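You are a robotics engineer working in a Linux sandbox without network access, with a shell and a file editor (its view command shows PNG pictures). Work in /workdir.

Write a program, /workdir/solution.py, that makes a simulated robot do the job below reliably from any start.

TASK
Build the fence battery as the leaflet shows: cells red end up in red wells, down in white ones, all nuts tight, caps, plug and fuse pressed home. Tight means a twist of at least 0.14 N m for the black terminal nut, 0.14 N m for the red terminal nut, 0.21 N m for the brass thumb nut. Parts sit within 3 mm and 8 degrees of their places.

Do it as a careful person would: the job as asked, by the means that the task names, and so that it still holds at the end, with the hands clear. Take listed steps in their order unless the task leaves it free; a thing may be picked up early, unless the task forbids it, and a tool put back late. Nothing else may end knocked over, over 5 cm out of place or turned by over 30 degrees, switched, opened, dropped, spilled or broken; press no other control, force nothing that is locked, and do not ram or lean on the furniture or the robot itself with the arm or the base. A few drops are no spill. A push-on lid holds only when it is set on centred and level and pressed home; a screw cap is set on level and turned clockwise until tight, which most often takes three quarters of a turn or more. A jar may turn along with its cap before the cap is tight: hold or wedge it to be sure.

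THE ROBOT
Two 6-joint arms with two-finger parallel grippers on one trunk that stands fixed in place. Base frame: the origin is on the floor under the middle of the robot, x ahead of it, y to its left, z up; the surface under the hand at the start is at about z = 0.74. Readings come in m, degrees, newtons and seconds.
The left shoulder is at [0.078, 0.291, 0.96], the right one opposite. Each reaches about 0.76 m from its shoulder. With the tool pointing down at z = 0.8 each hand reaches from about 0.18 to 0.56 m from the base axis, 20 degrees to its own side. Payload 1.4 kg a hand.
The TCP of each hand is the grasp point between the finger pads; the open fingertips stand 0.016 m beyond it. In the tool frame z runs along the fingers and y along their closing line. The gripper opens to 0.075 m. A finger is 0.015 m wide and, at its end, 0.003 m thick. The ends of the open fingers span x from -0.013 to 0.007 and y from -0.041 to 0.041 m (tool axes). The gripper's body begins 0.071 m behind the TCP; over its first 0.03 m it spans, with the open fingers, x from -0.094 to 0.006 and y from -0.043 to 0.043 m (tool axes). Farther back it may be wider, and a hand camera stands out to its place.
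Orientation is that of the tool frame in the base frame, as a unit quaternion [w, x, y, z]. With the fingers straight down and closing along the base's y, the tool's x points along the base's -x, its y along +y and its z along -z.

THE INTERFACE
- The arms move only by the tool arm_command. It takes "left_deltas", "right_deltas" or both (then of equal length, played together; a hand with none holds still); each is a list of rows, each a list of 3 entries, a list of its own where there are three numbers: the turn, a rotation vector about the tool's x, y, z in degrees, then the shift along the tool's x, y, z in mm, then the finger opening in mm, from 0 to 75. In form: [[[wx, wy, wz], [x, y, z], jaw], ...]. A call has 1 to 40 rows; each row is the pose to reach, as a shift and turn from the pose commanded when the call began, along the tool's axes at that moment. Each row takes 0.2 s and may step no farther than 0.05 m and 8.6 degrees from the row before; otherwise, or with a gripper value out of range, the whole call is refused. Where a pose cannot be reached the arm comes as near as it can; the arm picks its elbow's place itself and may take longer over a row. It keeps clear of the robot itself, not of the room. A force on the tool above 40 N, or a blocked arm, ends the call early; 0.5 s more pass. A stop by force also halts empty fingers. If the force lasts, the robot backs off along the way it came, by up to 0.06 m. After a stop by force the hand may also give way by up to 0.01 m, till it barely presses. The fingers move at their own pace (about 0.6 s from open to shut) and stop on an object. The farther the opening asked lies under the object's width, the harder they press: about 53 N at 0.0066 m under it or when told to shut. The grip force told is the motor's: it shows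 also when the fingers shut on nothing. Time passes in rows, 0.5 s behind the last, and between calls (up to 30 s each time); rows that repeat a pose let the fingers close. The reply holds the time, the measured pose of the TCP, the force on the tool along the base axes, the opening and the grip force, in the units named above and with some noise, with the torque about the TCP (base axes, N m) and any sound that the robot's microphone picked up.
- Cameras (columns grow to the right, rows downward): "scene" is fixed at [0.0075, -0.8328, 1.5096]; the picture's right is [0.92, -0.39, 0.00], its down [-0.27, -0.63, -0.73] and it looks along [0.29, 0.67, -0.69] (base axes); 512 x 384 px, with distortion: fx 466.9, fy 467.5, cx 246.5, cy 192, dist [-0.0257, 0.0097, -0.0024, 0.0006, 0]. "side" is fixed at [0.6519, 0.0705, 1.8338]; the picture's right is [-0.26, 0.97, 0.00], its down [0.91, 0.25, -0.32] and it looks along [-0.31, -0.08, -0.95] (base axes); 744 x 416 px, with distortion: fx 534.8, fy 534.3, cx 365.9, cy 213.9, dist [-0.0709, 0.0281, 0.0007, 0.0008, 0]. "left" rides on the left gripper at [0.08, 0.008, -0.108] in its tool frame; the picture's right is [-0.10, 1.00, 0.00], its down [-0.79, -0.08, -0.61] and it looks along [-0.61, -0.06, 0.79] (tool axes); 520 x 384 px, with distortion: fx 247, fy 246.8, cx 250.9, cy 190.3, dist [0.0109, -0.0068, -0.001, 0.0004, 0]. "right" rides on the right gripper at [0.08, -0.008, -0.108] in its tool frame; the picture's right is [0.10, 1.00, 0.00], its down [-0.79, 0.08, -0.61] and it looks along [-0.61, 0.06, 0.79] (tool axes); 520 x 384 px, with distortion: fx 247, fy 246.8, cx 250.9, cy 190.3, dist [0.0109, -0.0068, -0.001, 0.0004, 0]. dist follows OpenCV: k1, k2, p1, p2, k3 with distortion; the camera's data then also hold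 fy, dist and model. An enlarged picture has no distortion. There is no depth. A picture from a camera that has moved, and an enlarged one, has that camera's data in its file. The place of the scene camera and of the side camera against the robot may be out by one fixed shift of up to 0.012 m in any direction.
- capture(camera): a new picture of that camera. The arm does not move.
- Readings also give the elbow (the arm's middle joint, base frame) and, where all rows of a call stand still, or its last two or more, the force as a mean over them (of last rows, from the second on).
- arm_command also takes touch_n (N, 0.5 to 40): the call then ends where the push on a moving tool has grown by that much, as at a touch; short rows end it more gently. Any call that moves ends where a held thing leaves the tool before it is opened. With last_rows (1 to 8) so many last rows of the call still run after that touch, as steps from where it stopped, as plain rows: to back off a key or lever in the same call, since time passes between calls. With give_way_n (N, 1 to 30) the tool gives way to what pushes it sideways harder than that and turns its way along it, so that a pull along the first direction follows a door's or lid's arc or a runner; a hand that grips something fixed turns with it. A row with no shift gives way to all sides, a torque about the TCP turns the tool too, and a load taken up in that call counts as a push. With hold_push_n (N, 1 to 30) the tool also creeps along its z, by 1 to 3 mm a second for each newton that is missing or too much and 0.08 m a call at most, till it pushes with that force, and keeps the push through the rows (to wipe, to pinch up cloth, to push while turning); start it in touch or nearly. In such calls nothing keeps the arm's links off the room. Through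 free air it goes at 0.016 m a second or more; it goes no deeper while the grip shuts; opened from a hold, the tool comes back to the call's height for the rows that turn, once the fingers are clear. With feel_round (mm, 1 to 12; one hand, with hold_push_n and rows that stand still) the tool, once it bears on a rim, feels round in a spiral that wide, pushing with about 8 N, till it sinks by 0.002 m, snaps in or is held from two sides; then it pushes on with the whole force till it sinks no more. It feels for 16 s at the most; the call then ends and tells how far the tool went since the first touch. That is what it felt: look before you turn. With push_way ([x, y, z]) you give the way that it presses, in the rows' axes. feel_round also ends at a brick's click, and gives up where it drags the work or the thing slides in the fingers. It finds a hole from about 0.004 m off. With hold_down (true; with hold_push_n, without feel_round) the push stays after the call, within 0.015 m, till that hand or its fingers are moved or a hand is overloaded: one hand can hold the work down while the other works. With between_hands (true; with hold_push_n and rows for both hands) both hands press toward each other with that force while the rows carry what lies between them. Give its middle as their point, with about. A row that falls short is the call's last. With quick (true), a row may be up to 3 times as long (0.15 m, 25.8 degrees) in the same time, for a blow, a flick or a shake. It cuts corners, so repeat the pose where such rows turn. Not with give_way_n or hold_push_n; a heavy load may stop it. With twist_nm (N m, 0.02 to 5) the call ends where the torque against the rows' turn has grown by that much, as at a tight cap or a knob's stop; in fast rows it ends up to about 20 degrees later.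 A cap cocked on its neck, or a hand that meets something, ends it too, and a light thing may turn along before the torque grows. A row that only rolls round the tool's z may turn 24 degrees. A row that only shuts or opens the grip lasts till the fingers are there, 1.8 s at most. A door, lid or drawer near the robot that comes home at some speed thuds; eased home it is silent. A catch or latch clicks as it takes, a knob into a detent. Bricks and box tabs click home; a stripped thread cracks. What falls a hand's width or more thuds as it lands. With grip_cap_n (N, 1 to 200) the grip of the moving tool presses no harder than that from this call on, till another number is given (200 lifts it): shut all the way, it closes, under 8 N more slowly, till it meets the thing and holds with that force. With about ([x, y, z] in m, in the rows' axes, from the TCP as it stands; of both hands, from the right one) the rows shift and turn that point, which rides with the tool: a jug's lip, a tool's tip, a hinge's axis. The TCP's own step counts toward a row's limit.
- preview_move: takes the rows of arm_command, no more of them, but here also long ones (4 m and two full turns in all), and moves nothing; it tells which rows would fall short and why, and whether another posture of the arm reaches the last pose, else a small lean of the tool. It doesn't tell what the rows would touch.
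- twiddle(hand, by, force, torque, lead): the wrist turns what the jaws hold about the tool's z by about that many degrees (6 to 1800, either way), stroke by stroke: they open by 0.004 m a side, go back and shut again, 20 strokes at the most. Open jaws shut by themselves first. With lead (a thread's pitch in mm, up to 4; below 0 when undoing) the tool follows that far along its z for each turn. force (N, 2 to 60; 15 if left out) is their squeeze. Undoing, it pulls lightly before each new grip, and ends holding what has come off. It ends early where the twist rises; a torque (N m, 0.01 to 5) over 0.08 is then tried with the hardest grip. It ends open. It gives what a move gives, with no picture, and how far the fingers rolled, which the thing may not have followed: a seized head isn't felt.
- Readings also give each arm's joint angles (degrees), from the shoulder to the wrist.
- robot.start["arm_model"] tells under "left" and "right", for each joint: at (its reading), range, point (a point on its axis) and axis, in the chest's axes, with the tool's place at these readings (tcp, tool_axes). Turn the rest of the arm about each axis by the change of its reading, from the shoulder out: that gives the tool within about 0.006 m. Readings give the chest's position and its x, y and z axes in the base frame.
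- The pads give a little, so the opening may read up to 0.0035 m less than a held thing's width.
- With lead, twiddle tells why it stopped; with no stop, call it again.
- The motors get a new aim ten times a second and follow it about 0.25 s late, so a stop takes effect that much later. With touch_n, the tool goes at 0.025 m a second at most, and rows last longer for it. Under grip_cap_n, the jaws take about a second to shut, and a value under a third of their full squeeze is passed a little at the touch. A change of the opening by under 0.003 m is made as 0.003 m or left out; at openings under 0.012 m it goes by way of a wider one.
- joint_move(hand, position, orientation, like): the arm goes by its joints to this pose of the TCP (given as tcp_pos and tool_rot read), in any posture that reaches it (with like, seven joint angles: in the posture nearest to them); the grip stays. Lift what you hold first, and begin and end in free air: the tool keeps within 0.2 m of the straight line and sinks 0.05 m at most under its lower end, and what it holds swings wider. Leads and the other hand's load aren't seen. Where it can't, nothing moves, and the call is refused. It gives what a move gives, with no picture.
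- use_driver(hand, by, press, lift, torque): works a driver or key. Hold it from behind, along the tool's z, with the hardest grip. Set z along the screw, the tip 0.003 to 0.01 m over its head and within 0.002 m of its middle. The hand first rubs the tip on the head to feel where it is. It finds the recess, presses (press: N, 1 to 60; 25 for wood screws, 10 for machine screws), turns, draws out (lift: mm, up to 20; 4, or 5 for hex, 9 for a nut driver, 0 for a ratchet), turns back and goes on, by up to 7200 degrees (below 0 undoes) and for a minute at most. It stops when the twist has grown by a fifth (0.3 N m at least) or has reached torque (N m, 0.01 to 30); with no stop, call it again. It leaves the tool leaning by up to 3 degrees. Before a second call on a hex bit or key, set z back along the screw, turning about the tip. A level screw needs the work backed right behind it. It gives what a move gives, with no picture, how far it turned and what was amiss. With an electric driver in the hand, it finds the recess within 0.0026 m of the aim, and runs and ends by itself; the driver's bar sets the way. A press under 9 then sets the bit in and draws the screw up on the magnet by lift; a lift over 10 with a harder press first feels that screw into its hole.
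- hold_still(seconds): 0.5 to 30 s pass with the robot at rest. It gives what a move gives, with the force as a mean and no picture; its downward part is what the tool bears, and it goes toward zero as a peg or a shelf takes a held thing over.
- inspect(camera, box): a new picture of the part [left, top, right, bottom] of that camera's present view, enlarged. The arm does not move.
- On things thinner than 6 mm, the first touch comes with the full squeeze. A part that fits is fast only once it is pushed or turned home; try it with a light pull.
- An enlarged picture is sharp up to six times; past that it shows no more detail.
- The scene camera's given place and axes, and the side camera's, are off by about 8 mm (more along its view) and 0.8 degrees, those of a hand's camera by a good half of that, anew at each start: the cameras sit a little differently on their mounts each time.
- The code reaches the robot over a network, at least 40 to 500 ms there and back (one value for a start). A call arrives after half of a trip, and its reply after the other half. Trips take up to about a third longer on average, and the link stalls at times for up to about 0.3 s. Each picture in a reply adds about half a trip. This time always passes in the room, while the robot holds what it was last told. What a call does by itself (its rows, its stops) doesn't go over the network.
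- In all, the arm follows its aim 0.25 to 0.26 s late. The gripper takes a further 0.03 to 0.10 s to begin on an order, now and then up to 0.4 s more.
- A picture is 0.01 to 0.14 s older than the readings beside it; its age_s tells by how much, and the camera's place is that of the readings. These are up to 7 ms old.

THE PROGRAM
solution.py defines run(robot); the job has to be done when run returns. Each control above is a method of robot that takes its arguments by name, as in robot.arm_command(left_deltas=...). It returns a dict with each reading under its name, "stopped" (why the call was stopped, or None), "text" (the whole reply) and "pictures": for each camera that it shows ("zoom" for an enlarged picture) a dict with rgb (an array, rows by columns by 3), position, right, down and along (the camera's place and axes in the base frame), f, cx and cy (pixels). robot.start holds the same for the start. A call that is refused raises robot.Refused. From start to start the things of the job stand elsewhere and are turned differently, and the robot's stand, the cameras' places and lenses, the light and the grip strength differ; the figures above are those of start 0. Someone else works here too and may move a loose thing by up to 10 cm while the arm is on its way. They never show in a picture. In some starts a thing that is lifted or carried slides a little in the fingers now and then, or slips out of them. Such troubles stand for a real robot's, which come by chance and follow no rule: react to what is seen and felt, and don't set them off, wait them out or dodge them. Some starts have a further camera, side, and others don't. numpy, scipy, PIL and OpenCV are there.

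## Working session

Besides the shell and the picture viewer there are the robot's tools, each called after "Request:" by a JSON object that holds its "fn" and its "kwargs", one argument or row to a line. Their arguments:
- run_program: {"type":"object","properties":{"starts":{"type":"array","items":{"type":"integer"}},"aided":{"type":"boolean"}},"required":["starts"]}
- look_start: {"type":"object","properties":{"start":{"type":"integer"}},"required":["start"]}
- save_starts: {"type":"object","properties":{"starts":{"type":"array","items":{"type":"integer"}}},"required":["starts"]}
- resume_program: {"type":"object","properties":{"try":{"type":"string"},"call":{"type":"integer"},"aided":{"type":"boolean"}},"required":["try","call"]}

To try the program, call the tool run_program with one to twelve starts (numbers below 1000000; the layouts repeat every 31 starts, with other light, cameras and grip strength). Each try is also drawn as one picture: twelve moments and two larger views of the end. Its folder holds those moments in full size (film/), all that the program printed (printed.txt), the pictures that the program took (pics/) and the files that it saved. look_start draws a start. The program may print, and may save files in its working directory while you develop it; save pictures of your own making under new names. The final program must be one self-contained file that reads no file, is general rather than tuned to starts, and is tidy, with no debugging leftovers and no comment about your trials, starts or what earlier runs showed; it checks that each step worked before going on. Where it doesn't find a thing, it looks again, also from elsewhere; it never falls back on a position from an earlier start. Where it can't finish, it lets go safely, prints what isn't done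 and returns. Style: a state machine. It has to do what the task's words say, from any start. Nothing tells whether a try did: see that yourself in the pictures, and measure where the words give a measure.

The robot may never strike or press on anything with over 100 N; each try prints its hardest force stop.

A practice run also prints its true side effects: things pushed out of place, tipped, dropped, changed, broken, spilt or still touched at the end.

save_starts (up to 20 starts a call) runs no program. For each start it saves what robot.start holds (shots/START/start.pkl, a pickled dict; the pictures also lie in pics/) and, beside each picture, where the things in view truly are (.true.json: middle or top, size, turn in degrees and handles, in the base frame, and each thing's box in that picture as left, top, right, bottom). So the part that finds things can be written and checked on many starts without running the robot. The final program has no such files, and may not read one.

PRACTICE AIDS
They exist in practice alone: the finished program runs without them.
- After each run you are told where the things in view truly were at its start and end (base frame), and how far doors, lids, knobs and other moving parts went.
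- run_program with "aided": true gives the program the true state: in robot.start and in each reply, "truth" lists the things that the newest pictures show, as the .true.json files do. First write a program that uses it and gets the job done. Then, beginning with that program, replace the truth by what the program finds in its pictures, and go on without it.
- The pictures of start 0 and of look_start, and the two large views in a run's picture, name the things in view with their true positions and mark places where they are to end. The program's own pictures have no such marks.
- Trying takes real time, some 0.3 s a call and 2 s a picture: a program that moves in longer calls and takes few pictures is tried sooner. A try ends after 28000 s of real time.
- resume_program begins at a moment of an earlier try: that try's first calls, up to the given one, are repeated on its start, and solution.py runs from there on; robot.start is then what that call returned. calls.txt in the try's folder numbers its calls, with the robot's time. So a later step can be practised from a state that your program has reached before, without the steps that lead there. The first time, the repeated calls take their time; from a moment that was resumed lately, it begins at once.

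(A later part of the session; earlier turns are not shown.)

```bash
cd /workdir; ls; cat solution.py; wc -l src/*.py core.py; cat dev/sum.sh; cat dev/rec.py
```

```text
__pycache__
bak
build.py
core.py
dev
pics
runs
sheet.py
sheet2.py
shots
showtruth.py
solution.py
src
start0
v
import sys; sys.path[:0]=['/workdir/dev']
from rec import *
def run(robot):
    rehearse(robot,range(8,19))
   292 src/a_geom.py
   152 src/b_models.py
   203 src/c_vision.py
   359 src/d_arm.py
   109 src/e_find.py
   317 src/g_bench.py
   197 src/h_plan.py
   289 src/i_work.py
   198 src/j_job.py
  2116 core.py
  4232 total
#!/bin/bash
# compact story of a run
for r in "$@"; do echo "#### $r"; grep -E "DROP|RECOVERED|TROUBLE|SKIPPED|  plan.* via|EXAMINED|held thing left|Traceback" /workdir/runs/$r/log.txt | grep -v "stopped on its way" | sed -e 's/array//g; s/cell, red end/c/; s/  */ /g; s/ open [0-9]* rel [0-9]*//; s/sweep 0 //; s/lithium cell//; s/ open 0.0//; s/; the commanded pose.*//; s/\[(.[a-z]* joints allow[^)]*)//' | cut -c1-110 | head -${N:-45}; done
"""dev wrapper: logs views, fits and calls"""
import sys,pickle,time,os,glob,traceback; sys.path[:0]=['/workdir','/workdir/dev']
import core; from core import *
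np.set_printoptions(precision=1 if "start" in os.getcwd() else 2,suppress=True,linewidth=200)
LOG=open('log.txt','w'); VIEWS=[]; CALLS=[]; FITS=[]; G={'t':0,'b':None}
def log(*a): print(*a,file=LOG,flush=True)
def v6(x): return np.r_[x[:3]*1000,x[3:]/DEG]
START=int(os.getcwd().split('start')[-1].split('_')[0]) if 'start' in os.getcwd() else 0
def wrapm(cls,name):
    def deco(g):
        f=getattr(cls,name); setattr(cls,name,lambda s,*a,**k:g(f,s,*a,**k))
    return deco
@wrapm(Arm,'look')
def _(f,s,*a,**k):
    v=f(s,*a,**k); v.n=len(VIEWS); v.side=s.side; v.opening=s.opening; v.tag=sys._getframe(2).f_code.co_name; v.drawn=[]
    c=copy(v); c.smooth=c.tones=c.riders=None; c.rgb=cv2.imencode('.jpg',v.rgb,[cv2.IMWRITE_JPEG_QUALITY,95,cv2.IMWRITE_JPEG_SAMPLING_FACTOR,cv2.IMWRITE_JPEG_SAMPLING_FACTOR_444])[1]
    VIEWS.append(c); return v
@wrapm(Bench,'calibrate')
def _(f,s,arm):
    vs=f(s,arm)
    for v in vs: VIEWS[v.n].pose=v.pose
    return vs
@wrapm(Arm,'send')
def _(f,s,aims,jaw=None,**k):
    ok=f(s,aims,jaw,**k); r=s.reply; G['t']=r['time']
    CALLS.append(dict(side=s.side,n=len(aims),aim=np.array(aims[-1]),goal=s.goal,sag=s.droop,q=s.q,F=s.force,T=np.array(r[s.side+'_ft_torque']),t=r['time'],ok=ok,tool=s.tool(),opening=s.opening))
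    return ok
@wrapm(Bench,'learn_from')
def _(f,s,arm,view,fit):
    T=view.tool; f(s,arm,view,fit); log('  learn',view.n,arm.side,'score %.2f n %d'%(fit.score,fit.count),v6(gap(T,s.holder@inv(fit.pose)@T)))
@wrapm(Fit,'__init__')
def _(f,s,views,guess,shape,others,*a,**k):
    f(s,views,guess,shape,others,*a,**k); G['fit']=s; FITS.append(s.score)
    if len(views)==1 and hasattr(views[0],'drawn') and len(views[0].drawn)<6: views[0].drawn.append((s.pose,NAMES.get(id(shape),shape),s.score))
@wrapm(Sighting,'__init__')
def _(f,s,view,kind,guess,*a,**k):
    f(s,view,kind,guess,*a,**k); s.fit=G['fit'].score
    if getattr(view,'tag','') not in('survey','calibrate','find_tray'): log('  sight',view.n,'%.2f (fit %.2f)'%(s.score,s.fit),v6(gap(guess,s.pose)))
@wrapm(Arm,'find_fingers')
def _(f,s):
    ok=f(s); log('  fingers',s.side,'%.2f'%G['fit'].score,v6(gap(s.given_mount,s.mount))); return ok
@wrapm(Bench,'see_holder')
def _(f,s,arm,near,*a):
    old=s.holder; loc=apply(inv(old),near); n0=len(FITS)
    try: m=f(s,arm,near,*a); log('  holder',VIEWS[-1].n,' '.join('%.2f'%x for x in FITS[n0:]),'n%d'%G['fit'].count,v6(gap(old@frame(loc),m@frame(loc)))); return m
    except Trouble: log('  holder',VIEWS[-1].n,'LOST',FITS[n0:]); raise
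@wrapm(Bench,'locate')
def _(f,s,views,kinds,*a):
    t=time.process_time()
    for k in kinds:
        G['agreed']=[]; f(s,views,[k],*a)
        log('  locate',k.name,'scores',' '.join('%.2f'%x.score for x in G['agreed'][:6]),*(None if p.pose is None else ((inv(s.holder)@p.pose)[:3,3].__mul__(1000).round(),round(lean_of(p.pose)/DEG)) for p in s.parts if p.kind is k and not p.fitted))
    log('  locate cpu %.1f'%(time.process_time()-t))
_ag=core.agreed
def agreed(*a): G['agreed']=r=_ag(*a); return r
core.agreed=agreed
@wrapm(Carry,'take_on')
def _(f,s,m):
    f(s,m); part=s.part; take=s.arm.tool() if part.pose is None else part.pose@m.grip; put=m.target@m.grip; H=lambda T:np.arctan2(-T[0,1],T[1,1])/DEG
    log('  plan',part.kind.name,m.arm.side,'turn' if hasattr(m,'sweep') else 'final' if m.final else 'via','cost %.1f tilt %.0f open %d rel %d head %.0f>%.0f sweep %.0f hold %.1f'%(m.cost,np.arccos(-take[2,2])/DEG,m.open_to,getattr(m,'release_to',0),H(take),H(put),getattr(m,'sweep',0)/DEG,apply(m.grip,FINGERTIP)[2]*1000))
@wrapm(Carry,'measure')
def _(f,s):
    old=s.part.in_hand; r=f(s); log('  inhand',VIEWS[-1].n,'%.2f %.2f n%d'%(*FITS[-2:],G['fit'].count),v6(gap(old,s.part.in_hand)),'y %.1f'%(s.part.in_hand[1,3]*1000),'open %.1f'%s.arm.opening); return r
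@wrapm(Carry,'aim')
def _(f,s):
    r=f(s); log('  AIM',v6(r),'F',s.arm.force); return r
@wrapm(Carry,'resting')
def _(f,s):
    r=f(s); log('  RESTING',v6(r)); return r
@wrapm(Screwing,'turn')
def _(f,s,*a,**k):
    r=f(s,*a,**k); log('  TURN h %.1f ang %.0f tw %.2f'%(s.heights[-1]*1000,r[0]/DEG,r[1]),v6(gap(s.target,s.arm.tool()@s.part.in_hand))[:5],'F',s.arm.force,'open %.1f'%s.arm.opening,'drift',s.drift*1000); return r
@wrapm(Carry,'press')
def _(f,s,force):
    n=len(CALLS); f(s,force); log('  PRESS',[(c['F'],c['ok']) for c in CALLS[n:]])
@wrapm(Carry,'is_fast')
def _(f,s):
    n=len(CALLS); t=s.arm.tool(); r=f(s); log('  PULL',r,[(v6(gap(t,c['tool']))[:3],c['F']) for c in CALLS[n:]]); return r
@wrapm(Arm,'anchor')
def _(f,s):
    t=s.tool(); t0=s.reply['time']; f(s); log('  anchor',s.side,'adrift',s.adrift,v6(gap(t,s.tool())),'dt %.1f'%(s.reply['time']-t0))
@wrapm(Arm,'settle')
def _(f,s,goal,*a,**k):
    e=v6(gap(goal,s.tool())); n=len(CALLS); r=f(s,goal,*a,**k)
    if sys._getframe(2).f_code.co_name=='line_up': log('  settle',e[:3],'> %.1f'%(r*1000),len(CALLS)-n)
    return r
@wrapm(Carry,'glide')
def _(f,s,goal,*a,**k):
    f(s,goal,*a,**k); log('  glide',v6(gap(goal,s.arm.tool())),'F',s.arm.force)
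@wrapm(Carry,'shut')
def _(f,s,*a,**k):
    t=s.arm.tool(); n=len(CALLS)
    try: f(s,*a,**k)
    finally: log('  shut %.1f %.0fN'%(CALLS[n]['opening'],s.arm.reply[s.arm.side+'_gripper_force']),v6(gap(t,s.arm.tool())))
KINDS={k.name:k for k in vars(core).values() if isinstance(k,Kind)}
NAMES={id(k.shape):n for n,k in KINDS.items()}; NAMES.update({id(v):n for n,v in vars(core).items() if isinstance(v,Shape)})
def dump(b,name='data.pkl',**extra):
    vs=VIEWS
    pickle.dump(dict(views=vs,holder=b.holder,calls=CALLS,cal={a.side:a.calibration for a in(b.left,b.right)},**extra),open(name,'wb'))
class Counted:
    def __init__(s,robot,n=0): s.r=robot; s.n=n; s.start=robot.start; s.Refused=robot.Refused
    def __getattr__(s,k):
        f=getattr(s.r,k)
        def g(**kw):
            s.n+=1; r=f(**kw)
            if r.get('truth'):
                T=r['truth']; T=T.get('things',[]) if isinstance(T,dict) else T; G['truth']=T=[t for t in T if isinstance(t,dict)]; G['H']=next((t.get('centre') for t in T if t.get('name')=='cell holder'),G.get('H'))
            if k not in('inspect','capture'):
                extra=[l for l in r['text'].split('\n') if l.split(':')[0] not in r and not l.startswith('stops so far')]
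                extra+=[(k,str(r[k])[:80]) for k in r if k.split('_')[0] not in('left','right','time','text','stopped','pictures','chest position','chest axes','truth') and not k.startswith('stops so far') and 'joints allow' not in k]
                if extra or r['stopped']: log('    !',s.n,r['time'],r['stopped'],extra)
            return r
        return g
class P(pickle.Pickler):
    def persistent_id(s,o):
        if isinstance(o,Kind): return ('k',o.name)
        if isinstance(o,Shape) and id(o) in NAMES: return ('s',NAMES[id(o)])
        if isinstance(o,Step): return ('t',[i for i,x in enumerate(STEPS) if x is o][0])
        if isinstance(o,Counted): return ('r',0)
def save(job):
    b=job.bench; r=b.left.robot; st,ref=job.state,job.refused; job.state=st.__name__; job.refused=None
    for a in(b.left,b.right): a.reply={k:v for k,v in a.reply.items() if k!='pictures'}
    P(open('ck_%d.pkl'%r.n,'wb')).dump(job); job.state,job.refused=st,ref
def shape_of(n): return KINDS[n].shape if n in KINDS else getattr(core,n)
def restore(robot,run,n):
    r=Counted(robot,n)
    class U(pickle.Unpickler):
        def persistent_load(s,p): return {'k':KINDS.get,'s':shape_of,'t':lambda i:STEPS[i],'r':lambda i:r}[p[0]](p[1])
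    job=U(open(sorted(glob.glob(f'/workdir/runs/{run}*'))[0]+'/ck_%d.pkl'%n,'rb')).load(); job.refused=robot.Refused; job.state=getattr(job,job.state,None)
    b=job.bench
    b.arms=b.left,b.right
    for o,k in((b,'doubted'),(b,'taken'),(b.left,'shunned'),(b.right,'shunned')): vars(o).setdefault(k,[])
    return job
def drive(job,until=None,skip=0):
    """Job.run with logs and checkpoints"""
    try:
        while job.state:
            log('==',job.state.__name__,job.todo[0].kind.name if job.todo else '','call',job.bench.left.robot.n,'t %.0f cpu %.0f'%(G['t'],time.process_time())); save(job)
            if until and until(job): break
            try: job.state=job.state()
            except (Trouble,job.refused) as e:
                log('TROUBLE',e); job.state=job.troubled(e)
                if skip and job.troubles>=skip and job.todo and len(job.bench.trays)==2:
                    job.give_up(); log('SKIPPED',job.todo.pop(0).kind.name); retire(job); job.part=job.carry=None; job.troubles=0; job.state=job.choose
    except Exception: log(traceback.format_exc()); print('CRASH',traceback.format_exc()[-300:])
    finally: dump(job.bench)
def retire(job):
    if job.part and job.part.pose is None: job.bench.parts.remove(job.part)
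    elif job.part: job.part.fitted=True
@wrapm(Bench,'examine')
def _(f,s,part):
    try: f(s,part)
    finally:
        if part.pose is not None:
            T=[t for t in G.get('truth',[]) if 'centre' in t]; m=part.middle; H=G.get('H')
            off=0 if H is None else (np.array(H)-s.holder[:3,3])*[1,1,0]
            t=min(T,key=lambda t:norm(t['centre']-m-off),default=None)
            log('  EXAMINED',(m*1000).round(),'lean %.0f'%(lean_of(part.pose)/DEG),t and (t['name'],t.get('tilt'),((m+off-t['centre'])*1000).round(1)))
class Dropper(Counted):
    """lets the held part fall at a random row of its first travel"""
    job=None; p=1.; late=.25
    def arm_command(s,**kw):
        go=Counted.__getattr__(s,'arm_command'); c=s.job and s.job.carry
        if 'rng' not in vars(s): s.rng=np.random.default_rng(START); s.seen=set()
        names=[f.name for f in traceback.extract_stack()]
        if not(c and c.arm.load and 'travel' in names and 'bring' in names and id(c.part) not in s.seen): return go(**kw)
        s.seen.add(id(c.part)); key=c.arm.side+'_deltas'; rows=kw[key]
        if s.rng.random()>s.p: return go(**kw)
        k=min(len(rows),int(s.rng.integers(1,len(rows)+1) if s.rng.random()<s.late else s.rng.integers(1,8)))
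        tail=(rows[k:]+[rows[-1]]*3)[:2]
        r=go(**{key:rows[:k]+[[a,b,min(75,c.move.width+10)] for a,b,_ in tail]+[[*tail[-1][:2],min(75,c.move.width+10)]]*2+[[*tail[-1][:2],0]]*4})
        log('DROP',c.kind.name,'row',k,'of',len(rows),'at',np.round(r[c.arm.side+'_tcp_pos'],3),'open',r[c.arm.side+'_opening'])
        return dict(r,stopped='dropped by the test')
def stress(robot,steps=None,p=1.,late=.25,skip=4):
    r=Dropper(robot); r.p,r.late=p,late; job=r.job=Job(r)
    if steps is not None: job.todo=[STEPS[i] for i in steps]
    drive(job,skip=skip)
class Rehearsal(Job):
    """a part that was dropped and taken up again is put aside instead of being fitted"""
    def insert(s):
        r=s.bench.left.robot
        if id(s.part) not in vars(r).get('seen',()): s.carry.bring(s.todo[0].mouth+.022)
        c=s.carry; log('RECOVERED',c.kind.name,'in hand lean %.0f'%(lean_of(c.held())/DEG),[(t['name'],t['tilt']) for t in G.get('truth',[]) if norm(t['centre']-c.held()[:3,3])<.04])
        c.go_on(False); c.set_down()
        if c.kind is FUSE: s.part.pose=None
        s.todo.pop(0); retire(s); s.part=s.carry=None; s.troubles=0; s.bench.left.shunned=[]; s.bench.right.shunned=[]
        return s.choose
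def rehearse(robot,steps,skip=3):
    r=Dropper(robot); r.p,r.late=1,0; job=r.job=Rehearsal(r); job.todo=[STEPS[i] for i in steps]
    drive(job,skip=skip)
```

```bash
cd /workdir; cat src/a_geom.py src/b_models.py
```

```text
from contextlib import suppress
from copy import copy
from itertools import product

import cv2
import numpy as np
from numpy.linalg import inv, norm
from scipy.spatial import ConvexHull
from scipy.spatial.transform import Rotation

MM = 1e-3
DEG = np.pi / 180
UP = np.array([0., 0., 1.])
CROSS = np.array([np.cross(np.eye(3), axis).ravel() for axis in np.eye(3)])
DOWNWARD = np.diag([-1., 1., -1.])
TABLE_Z = 0.740
TRAY_Z = 0.749


class Trouble(Exception):
    """A step did not work."""


# ---------------------------------------------------------------- rigid motions

def skew(v):
    v = np.asarray(v, float)
    return (v @ CROSS).reshape(v.shape + (3,))


def turn(v):
    """Rotation matrices of rotation vectors."""
    k = skew(v)
    angle = np.sqrt((k * k).sum((-1, -2), keepdims=True) / 2) + 1e-12
    return np.eye(3) + np.sin(angle) / angle * k + (1 - np.cos(angle)) / angle ** 2 * k @ k


def about(axis, angle):
    """Rotation matrices about x, y or z (0, 1 or 2)."""
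    return turn(np.multiply.outer(angle, np.eye(3)[axis]))


def rotvec(rot):
    return Rotation.from_matrix(rot).as_rotvec()


def frame(pos=(0, 0, 0), rot=np.eye(3)):
    m = np.zeros(np.broadcast_shapes(np.shape(pos)[:-1], rot.shape[:-2]) + (4, 4))
    m[..., :3, :3], m[..., :3, 3], m[..., 3, 3] = rot, pos, 1
    return m


def level(pos, yaw=0.):
    return frame(pos, about(2, yaw))


def apply(m, points):
    """Points given in the frame m, or in each of several frames, in outer coordinates."""
    points = np.asarray(points)
    if m.ndim == 2:
        return (points.reshape(-1, 3) @ m[:3, :3].T + m[:3, 3]).reshape(points.shape)
    turned = (m[..., :3, :3].reshape(-1, 3) @ points.reshape(-1, 3).T).reshape(m.shape[:-2] + (3, -1))
    return (turned + m[..., :3, 3:]).swapaxes(-1, -2)


def screw(x):
    return frame(x[:3], turn(x[3:]))


def gap(a, b):
    """Shift and turn from frame a to frame b, along the outer axes."""
    return np.concatenate([b[..., :3, 3] - a[..., :3, 3], rotvec(b[..., :3, :3] @ a[..., :3, :3].swapaxes(-1, -2))], -1)


def moved(m, x):
    """Frame m shifted (and, with six numbers, turned about its origin) along the outer axes."""
    x = np.asarray(x, float)
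    return frame(m[..., :3, 3] + x[..., :3], turn(x[..., 3:]) @ m[..., :3, :3] if x.shape[-1] > 3 else m[..., :3, :3])


def raised(m, height):
    return moved(m, np.multiply.outer(height, UP))


def yaw_of(m):
    return np.arctan2(m[..., 1, 0], m[..., 0, 0])


def lean_of(m):
    return np.arccos(np.clip(m[2, 2], -1, 1))


def askew(m):
    return lean_of(m) > 25 * DEG


def wrap(angle, period=2 * np.pi):
    return (angle + period / 2) % period - period / 2


def unit(v):
    return v / (norm(v, axis=-1, keepdims=True) + 1e-12)


def pointing(yaw, tilt):
    """Tool axes: fingers down, tilted ahead along the heading yaw, closing line level."""
    return about(2, yaw) @ about(1, -tilt) @ DOWNWARD


# ---------------------------------------------------------------- solids and ray casting

COLOURS = dict(
    yellow=(225, 195, 50), red=(200, 50, 45), white=(215, 210, 205), black=(55, 52, 52),
    steel=(160, 155, 155), blue=(55, 105, 180), brass=(190, 135, 35), copper=(190, 105, 50),
    green=(40, 170, 75), orange=(240, 125, 35), wood=(235, 180, 120), table=(115, 135, 100),
    glass=(195, 200, 205), finger=(45, 45, 47))
GLOSSY = ['brass', 'copper']
LOOKS = dict(
    blue=lambda r, g, b: (b > 1.25 * r) & (b > 1.05 * g),
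    red=lambda r, g, b: (r > 1.4 * g) & (g < 1.25 * b + 12),
    orange=lambda r, g, b: (r > 1.35 * g) & (g > 1.25 * b),
    green=lambda r, g, b: (g > 1.6 * r) & (g > 1.15 * b),
    black=lambda r, g, b: (g < 125) & (np.maximum(r, g) - b < .45 * g + 14) & (b < 1.2 * r + 10),
    white=lambda r, g, b: (b > .68 * r) & (b > .86 * g) & (r > .94 * g) & (g > 70),
    brass=lambda r, g, b: ((b < .6 * g) & (r > g) & (r < 2.1 * g)) | (g > 235),
    copper=lambda r, g, b: ((r > 1.25 * g) & (g > 1.1 * b)) | (r > 245),
    steel=lambda r, g, b: (r < 1.35 * b + 10) & (b < 1.2 * r + 5),
    table=lambda r, g, b: (g > .93 * r) & (g > 1.05 * b))


class Prism:
    """An upright cylinder (size: radius), cone (top: upper radius) or box (size: two half widths), in mm.

    edges names the outlines that show in pictures: top, bottom, sides, hole."""

    def __init__(self, size, z0, z1, colour, at=(0, 0), hole=0, edges='ts', top=None):
        self.size, self.hole, self.at = (np.array(v, float) * MM for v in (size, hole, at))
        self.round = self.size.ndim == 0
        self.z0, self.z1, self.colour, self.edges = z0 * MM, z1 * MM, colour, edges
        self.top = self.size if top is None else np.array(top * MM)
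        self.taper = 0. if top is None else (top - size) / (z1 - z0)

    @staticmethod
    def _between(start, way, low, high):
        way = np.where(np.abs(way) < 1e-9, 1e-9, way)
        a, b = (low - start) / way, (high - start) / way
        return np.minimum(a, b), np.maximum(a, b)

    def _walls(self, eye, rays, size, taper=0.):
        q = eye[:2] - self.at
        if size.ndim:
            a, b = self._between(q, rays[:, :2], -size, size)
            return a.max(1), b.min(1)
        radius, growth = size + taper * (eye[2] - self.z0), taper * rays[:, 2]
        a, b = (rays[:, :2] ** 2).sum(1) - growth ** 2 + 1e-12, rays[:, :2] @ q - radius * growth
        disc = b * b - a * (q @ q - radius ** 2)
        root = np.sqrt(np.maximum(disc, 0))
        enter = np.where((a < 0) & (growth < 0), -np.inf, (-b - root) / a)
        return np.where(disc > 0, enter, np.inf), np.where((a < 0) & (growth > 0), np.inf, (root - b) / a)

    def hit(self, eye, rays):
        """Where the rays enter and leave, and how bright the face is that they meet."""
        a, b = self._walls(eye, rays, self.size, self.taper)
        za, zb = self._between(eye[2], rays[:, 2], self.z0, self.z1)
        enter, shade = np.maximum(a, za), np.where((za > a) | (self.taper < -.9 and self.z1 - self.z0 > 1.5 * MM), 1., .75)
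        if self.hole.any():
            h0, h1 = self._walls(eye, rays, self.hole)
            inside = (h0 <= enter) & (enter < h1)
            enter, shade = np.where(inside, h1, enter), np.where(inside, .45, shade)
        return enter, np.minimum(b, zb), shade

    def _loop(self, size, z, step):
        if not size.ndim:
            a = np.linspace(0, 2 * np.pi, max(12, int(2 * np.pi * size / step)), endpoint=False)
            ring = self.at + size * np.c_[np.cos(a), np.sin(a)]
            return [(np.c_[ring, np.full(len(a), z)], np.c_[-np.sin(a), np.cos(a), 0 * a])]
        c = self.at + size * np.array([[1, 1], [-1, 1], [-1, -1], [1, -1], [1, 1]])
        return [segment([*p, z], [*q, z], step) for p, q in zip(c, c[1:])]

    def outline(self, eye, step):
        parts = []
        for key, size, z in (('t', self.top, self.z1), ('b', self.size, self.z0), ('h', self.hole, self.z1)):
            if key in self.edges:
                parts += self._loop(size, z, step)
        if 's' in self.edges:
            q, radius, ways = eye[:2] - self.at, self.size + self.taper * (eye[2] - self.z0), []
            if not self.round:
                ways = np.array([[1, 1], [-1, 1], [-1, -1], [1, -1]])
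            elif norm(q) > 1.1 * abs(radius):
                a = np.arctan2(q[1], q[0]) + np.array([1, -1]) * np.arccos(radius / norm(q))
                ways = np.c_[np.cos(a), np.sin(a)]
            parts += [segment([*self.at + self.size * w, self.z0], [*self.at + self.top * w, self.z1], step) for w in ways]
        return parts

    def corners(self):
        a = np.arange(16) * np.pi / 8
        ways = np.c_[np.cos(a), np.sin(a)] if self.round else np.array([[1, 1], [-1, 1], [-1, -1], [1, -1]])
        return np.vstack([np.c_[self.at + size * ways, np.full(len(ways), z)] for size, z in ((self.size, self.z0), (self.top, self.z1))])


class Hull:
    """The convex solid round some corners (mm), with the lines of it that show in pictures."""

    def __init__(self, corners, colour, lines=()):
        self.points = np.array(corners) * MM
        self.planes = np.unique(ConvexHull(self.points).equations.round(7), axis=0)
        self.colour, self.lines = colour, np.array(lines, float) * MM

    def hit(self, eye, rays):
        slope = rays @ self.planes[:, :3].T
        slope = np.where(np.abs(slope) < 1e-9, 1e-9, slope)
        t = -(self.planes[:, :3] @ eye + self.planes[:, 3]) / slope
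        return np.where(slope < 0, t, -np.inf).max(1), np.where(slope > 0, t, np.inf).min(1), np.ones(len(rays))

    def outline(self, eye, step):
        return [segment(a, b, step) for a, b in self.lines]

    def corners(self):
        return self.points


def segment(a, b, step):
    a, b = np.array(a), np.array(b)
    n = max(1, int(norm(b - a) / step))
    return a + np.outer((np.arange(n) + .5) / n, b - a), np.tile(unit(b - a), (n, 1))


class Shape:
    """Solids that make up one rigid thing."""

    def __init__(self, *solids):
        self.solids = solids
        self.pieces = [solid.corners() for solid in solids]
        self.corners = np.vstack(self.pieces)
        self.middle = (self.corners.min(0) + self.corners.max(0)) / 2
        self.radius = norm(self.corners - self.middle, axis=1).max()

    def around(self, pose, margin):
        """Points round the thing at this pose, with a margin to all sides."""
        return (apply(pose, self.corners)[:, None] + circle(margin, 4)).reshape(-1, 3)


def cast(scene, eye, rays):
    """Distance, plain colour and name of the colour of what the rays meet first in a list of (pose, shape)."""
    depth, colour, paint = np.full(len(rays), np.inf), np.full((len(rays), 3), 110.), np.full(len(rays), '', object)
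    for pose, shape in scene:
        start, ways = apply(inv(pose), eye), rays @ pose[:3, :3]
        ahead = shape.middle - start
        near = np.flatnonzero((ways @ ahead) ** 2 > ahead @ ahead - shape.radius ** 2)
        for solid in shape.solids if len(near) else ():
            enter, leave, shade = solid.hit(start, ways[near])
            first = (enter < leave) & (enter > 0) & (enter < depth[near])
            depth[near[first]], paint[near[first]] = enter[first], solid.colour
            colour[near[first]] = np.outer(shade[first], COLOURS[solid.colour])
    return depth, colour, paint


def heights(scene, points):
    """The height of a scene at the spots of these points."""
    eye = points.mean(0) + 30 * UP
    rays = unit(points - eye)
    return eye[2] + cast(scene, eye, rays)[0] * rays[:, 2]


def circle(radius, count):
    angles = np.arange(count) * 2 * np.pi / count
    return radius * np.c_[np.cos(angles), np.sin(angles), 0 * angles]


class Relief:
    """The height of a scene at each spot, with the things made wider by each of several margins."""

    MARGINS = np.array([0, 1.5, 3, 5, 8, 12]) * MM
    CORNER, CELLS = np.array([-.1, -.8]), (1600, 1000)

    def __init__(self, scene):
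        self.maps = np.zeros((len(self.MARGINS),) + self.CELLS, np.int16)
        pieces = [apply(pose, piece) for pose, shape in scene for piece in shape.pieces]
        for piece in sorted((p for p in pieces if p[:, 2].max() > TABLE_Z + MM), key=lambda p: p[:, 2].max()):
            outline = cv2.convexHull(np.int32((piece[:, :2] - self.CORNER) / MM * 16))
            top = round((piece[:, 2].max() - TABLE_Z) / MM)
            for heights, margin in zip(self.maps, self.MARGINS):
                cv2.fillConvexPoly(heights, outline, top, shift=4)
                if margin:
                    cv2.polylines(heights, [outline], True, top, int(2 * margin / MM), shift=4)

    def room(self, points):
        """For each set of points the widest margin that they all keep; below zero if one lies inside a thing."""
        cell = np.clip(np.rint((points[..., :2] - self.CORNER) / MM).astype(int), 0, np.array(self.CELLS[::-1]) - 1)
        kept = (self.maps[:, cell[..., 1], cell[..., 0]] < (points[..., 2] - TABLE_Z) / MM).all(-1).sum(0)
        return np.r_[-MM, self.MARGINS][kept]


# ---------------------------------------------------------------- the things (mm)

WELLS = [((x, y), colour) for x in (50, 2) for y, colour in ((76, 'red'), (28, 'white'), (-28, 'red'), (-76, 'white'))]
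POSTS = [(26, 52), (26, -52)]
TERMINALS = dict(black=(-62, 98.2), red=(-62, -98.2))
SOCKET, FUSE_SLOT = (-62, -34.1), (-62, 34.1)

HOLDER = Shape(
    Prism((85, 135), 0, 5, 'steel', edges='t'), Prism((52, 105), 5, 13.2, 'black', (26, 0), edges='t'),
    Prism((21.9, 124.5), 5, 48.2, 'yellow', (-62, 0)), Prism(12.5, 48, 62.2, 'steel', SOCKET, hole=8.1, edges='th'),
    Prism((5.9, 15.4), 48.8, 63, 'black', FUSE_SLOT, edges='tsb'),
    *(Prism(20.9, 13.2, 34, colour, at, hole=16.1, edges='tsbh') for at, colour in WELLS),
    *(Prism((5.9, 5.9), 13.2, 91, 'black', at) for at in POSTS), *(Prism(4, 91, 130.3, 'steel', at) for at in POSTS),
    *(solid for colour, at in TERMINALS.items() for solid in (
        Prism(15.9, 48, 51.1, colour, at, edges='t'), Prism(9, 51, 54, 'brass', at, edges='t'),
        Prism(2.9, 54, 67.5, 'brass', at, edges=''))))
TABLE = (np.eye(4), Shape(Prism((3000, 3000), 700, TABLE_Z / MM, 'table', edges='')))
SHELF_EDGE = np.array([.135, 0, .86])
STAND = Shape(Prism((105, 400), 700, 925, 'black', (20, 0), edges=''))
BOARD = [[(x + z * .42, y, z) for x in (0, 3) for y in (212, -212) for z in (low, low + 50)] for low in range(0, 300, 50)]
LEAFLET = Shape(Hull(BOARD[0], 'white', [(BOARD[0][0], BOARD[0][2]), BOARD[0][:2], BOARD[0][2:4]]),
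                *(Hull(slab, 'white') for slab in BOARD[1:]), Prism((100, 212), 0, 300, 'white', (226, 0), edges=''))
WOOD = (np.eye(4), Shape(Prism((3000, 3000), 700, TRAY_Z / MM, 'wood', edges='')))


def tray(half_width, *fittings):
    return Shape(Prism((166, half_width), 0, 9, 'wood', edges='tb'), *fittings)


ROW = (93, 31, -31, -93)
LEFT_TRAY = tray(136.5, *(Prism(21.3, 9, 22.5, 'wood', (x, y), hole=17.5, edges='tsh') for x in (55.5, 120.2) for y in ROW),
                 Prism(12.9, 9, 22.3, 'wood', (-30, -93), hole=8.7, edges='tsh'), Prism((6, 16), 9, 22.3, 'wood', (-30, -31), edges=''),
                 *(Prism(2.2, 9, 14, 'wood', (-30, y), edges='') for y in ROW[:2]))
RIGHT_TRAY = tray(135, *(Prism((41, 3.5), 9, 17, 'wood', (115, y), edges='') for y in (75, -75)),
                  *(Prism(4, 9, 18, 'wood', (19.5, y), edges='') for y in (60, -60)),
                  *(Prism(3, 9, 15, 'wood', (-62, y), edges='') for y in ROW))


class Kind:
    """A kind of part, standing as it is fitted, with its foot at the origin.

    widths: its width between the fingers, for a round grip one number, else one for each quarter turn of the hand.
    holds: the heights above its foot to which the fingertips may come down, the best first.
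    sides: how many ways round it fits; 0 for any.
    lies: if it can fall over, how far from its foot it may then be gripped, the best first.
    props: further ways in which it may come to rest on the tray's fittings, as a lean and a height.
    perch: how high its rests hold it over the tray."""

    def __init__(self, name, shape, widths, holds, sides=0, weight=0., lies=(), props=(), perch=0.):
        self.name, self.shape, self.widths, self.holds = name, shape, widths, np.array(holds) * MM
        self.sides, self.weight, self.height = sides, weight, shape.corners[:, 2].max()
        self.skin = np.vstack([shape.corners] + [p for solid in shape.solids for p, _ in solid.outline(UP, 6 * MM)])
        turns = np.arange(0, 360 / sides, 10) * DEG if sides else [0.]
        self.standing = [level(perch * MM * UP, yaw) for yaw in turns]
        self.waists = np.array(lies) * MM
        self.fallen = self.leaning(90) if lies else []
        self.propped = [pose for lean, lift in props for pose in self.leaning(lean, lift)]

    def leaning(self, lean, lift=0):
        """The poses, in all directions, in which it leans that far with its middle over the origin."""
        pose = frame(rot=about(1, lean * DEG)) @ frame(-self.shape.middle)
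        pose = raised(pose, lift * MM - apply(pose, self.shape.corners)[:, 2].min())
        return list(level([0, 0, 0], np.arange(0, 360, 15) * DEG) @ pose)


def lathe(colour, *profile, hole=0):
    """The solids of a turned part, from pairs of radius and height."""
    return [Prism(r0, z0, z1, colour, hole=hole, top=r1, edges='tsb' if z0 == profile[0][1] else 'ts')
            for (r0, z0), (r1, z1) in zip(profile, profile[1:])]


def cell(name, low, high, split, disc):
    return Kind(name, Shape(Prism(16, .9, split, low, edges='sb'), *lathe(high, (16, split), (16, 68.5), (15, 69.5)),
                            Prism(disc, 0, 70, 'steel', edges='t')), 32, (50, 55, 59), weight=1.4, lies=(45, 35, 54, 25, 16),
                props=[(15, 0), (35, 0), (55, 0), (76, 0), (104, 0), (90, 12)])


def terminal_nut(colour):
    return Kind(colour + ' terminal nut', Shape(*lathe(colour, (13.5, .4), (13.5, 14.5), (12.55, 19.1), (8.9, 21.25))),
                27, (1.5, 5), lies=[9])


CORNER = [(37.25, 28, 0), (36.5, 31.6, 0), (34.5, 34.5, 0), (31.6, 36.5, 0), (28, 37.25, 0)]
SHEET = np.array([np.vstack(apply(level(z * UP, np.arange(4) * np.pi / 2), CORNER)) for z in (0, 2)])
SHEET_EDGES = np.stack([SHEET, np.roll(SHEET, 1, 1)], 2).reshape(-1, 2, 3)

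CELL_UP = cell('cell, red end up', 'blue', 'red', 57.9, 6.9)
CELL_DOWN = cell('cell, red end down', 'red', 'blue', 11.2, 13.9)
PLATE = Kind('link plate', Shape(Hull(np.vstack(SHEET), 'copper', SHEET_EDGES), Prism(13.05, 2, 16, 'black', hole=(6.25, 6.25), edges='tsbh')),
             26, (2.5, 4.5), 4, 1.2)
THUMB_NUT = Kind('brass thumb nut', Shape(*lathe('brass', (13.35, 0), (14, .55), (14, 13.42), (13.44, 14), hole=4.8)), 28, (1.5, 4), weight=.6, lies=[7])
GUARD = Kind('guard', Shape(Prism((44, 100), 0, 4, 'glass', edges='t'), Prism((26, 7.5), 4, 24, 'black', edges='tsb'),
                            *(Prism(4.9, 0, 4.1, 'wood', (0, y), edges='t') for y in (52, -52))), (16, 52), (6,), 2, 1., perch=7)
CAP = Kind('white cap', Shape(*lathe('white', (9, 0), (9, 14.8), (6, 17.9))), 18, (2, 4), lies=[9])
BLACK_NUT, RED_NUT = terminal_nut('black'), terminal_nut('red')
FUSE = Kind('fuse', Shape(Prism((3.95, 14.4), 12, 32.7, 'orange', edges='tsb'), *(Prism((.4, 3.8), 0, 12, 'glass', (0, y), edges='sb') for y in (6.7, -6.7))),
            (28.8, 8), (15, 18), 2, lies=[22])
PLUG = Kind('plug', Shape(*lathe('brass', (6.8, 0), (8, 1.4), (8, 12.5)), *lathe('black', (12, 12.5), (12, 23.9)),
                          *lathe('green', (11, 23.9), (9.95, 28.7), (7.05, 33.3), (2, 34.6))), 24, (14, 16), lies=[18])
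LEFT_KINDS, RIGHT_KINDS = (CELL_DOWN, CELL_UP, RED_NUT, BLACK_NUT, PLUG, FUSE), (GUARD, PLATE, THUMB_NUT, CAP)


class Part:
    """One loose part: where it is known to be, or how it sits in a hand."""

    def __init__(self, kind, pose=None):
        self.kind, self.pose, self.in_hand, self.fitted, self.last_seen = kind, pose, None, False, None

    @property
    def middle(self):
        return apply(self.pose, self.kind.shape.middle)


def fingers(opening, rim=0.):
    """The two fingers as their camera sees them, in the tool's frame; rim makes them that much thicker."""
    solids = []
    for side in (1, -1):
        def section(near, far, z_near, z_far, inner, outer, far_inner, far_outer):
            return [(x, side * (opening / 2 + y), z) for x, z, ys in
                    ((near + rim, z_near, (inner - rim, outer + rim)), (far - rim, z_far, (far_inner - rim, far_outer + rim))) for y in ys]
        tip = section(7, -5, 13 + 2 * rim, 13 + 2 * rim, -.4, 2.8, -.4, 2.8)
        knee = section(7, -28.3, -13, -13, .8, 7.5, .8, 7.5)
        root = section(7, -49, -58, -36, 3.3, 26.2, 1.8, 7.5)
        solids += [Hull(tip + knee, 'finger', [(tip[1], knee[1]), (tip[2], knee[2]), (tip[0], tip[1])]),
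                   Hull(knee + root, 'finger', [(knee[1], root[1]), (knee[2], root[2])])]
    return solids


def gripper_shadow(opening):
    """A shape that covers all that the gripper hides from its camera."""
    roots = [Prism((52, 26), -200, -52, 'finger', (-42, side * (opening / 2 + 24)), edges='') for side in (1, -1)]
    return Shape(*fingers(opening, 1.2), *roots, Prism((55, 50), -200, -62, 'finger', (-45, 0), edges=''))


def hand_points(opening):
    """Points on the skin of the gripper, its motor and its camera, in the tool's frame."""
    points = []
    for z in (16, 12, 7, 2, -4, -10, -16, -23, -30, -37, -44, -51, -57, -64):
        far = np.interp(-z, [-16, 36, 48, 57], [-5, -51, -70, -94])
        thick = np.interp(-z, [-16, 13, 57], [3, 7.5, 26])
        for x in np.linspace(far, 7, int((7 - far) / 7) + 2):
            outer = min(thick, 3 + .75 * (x - far) + max(0, -z - 30) * .6)
            across = np.linspace(0, outer, int(outer / 7) + 2) if x in (far, 7) else (0, outer)
            points += [(x, side * (opening / 2 + y), z) for y in across for side in (1, -1)]
    points += [(x, y, -63 if abs(y) < opening / 2 else -68) for x in np.linspace(-94, 8, 15) for y in np.linspace(-44, 44, 13)]
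    points += [(x, y, -90) for x in (-94, 8) for y in np.linspace(-44, 44, 13)]
    points += [(x, y, z) for x, z in ((68, -112), (80, -100), (92, -100), (106, -112), (106, -128)) for y in np.linspace(-23, 23, 7)]
    points += [(x, y, -116) for x in np.arange(-10, 70, 7) for y in (-10, 0, 10)]
    points += [(-44 + r * np.cos(a), r * np.sin(a), z) for r, z in ((32, -130), (42, -170), (55, -210)) for a in np.arange(20) * np.pi / 10]
    return np.array(points) * MM
```

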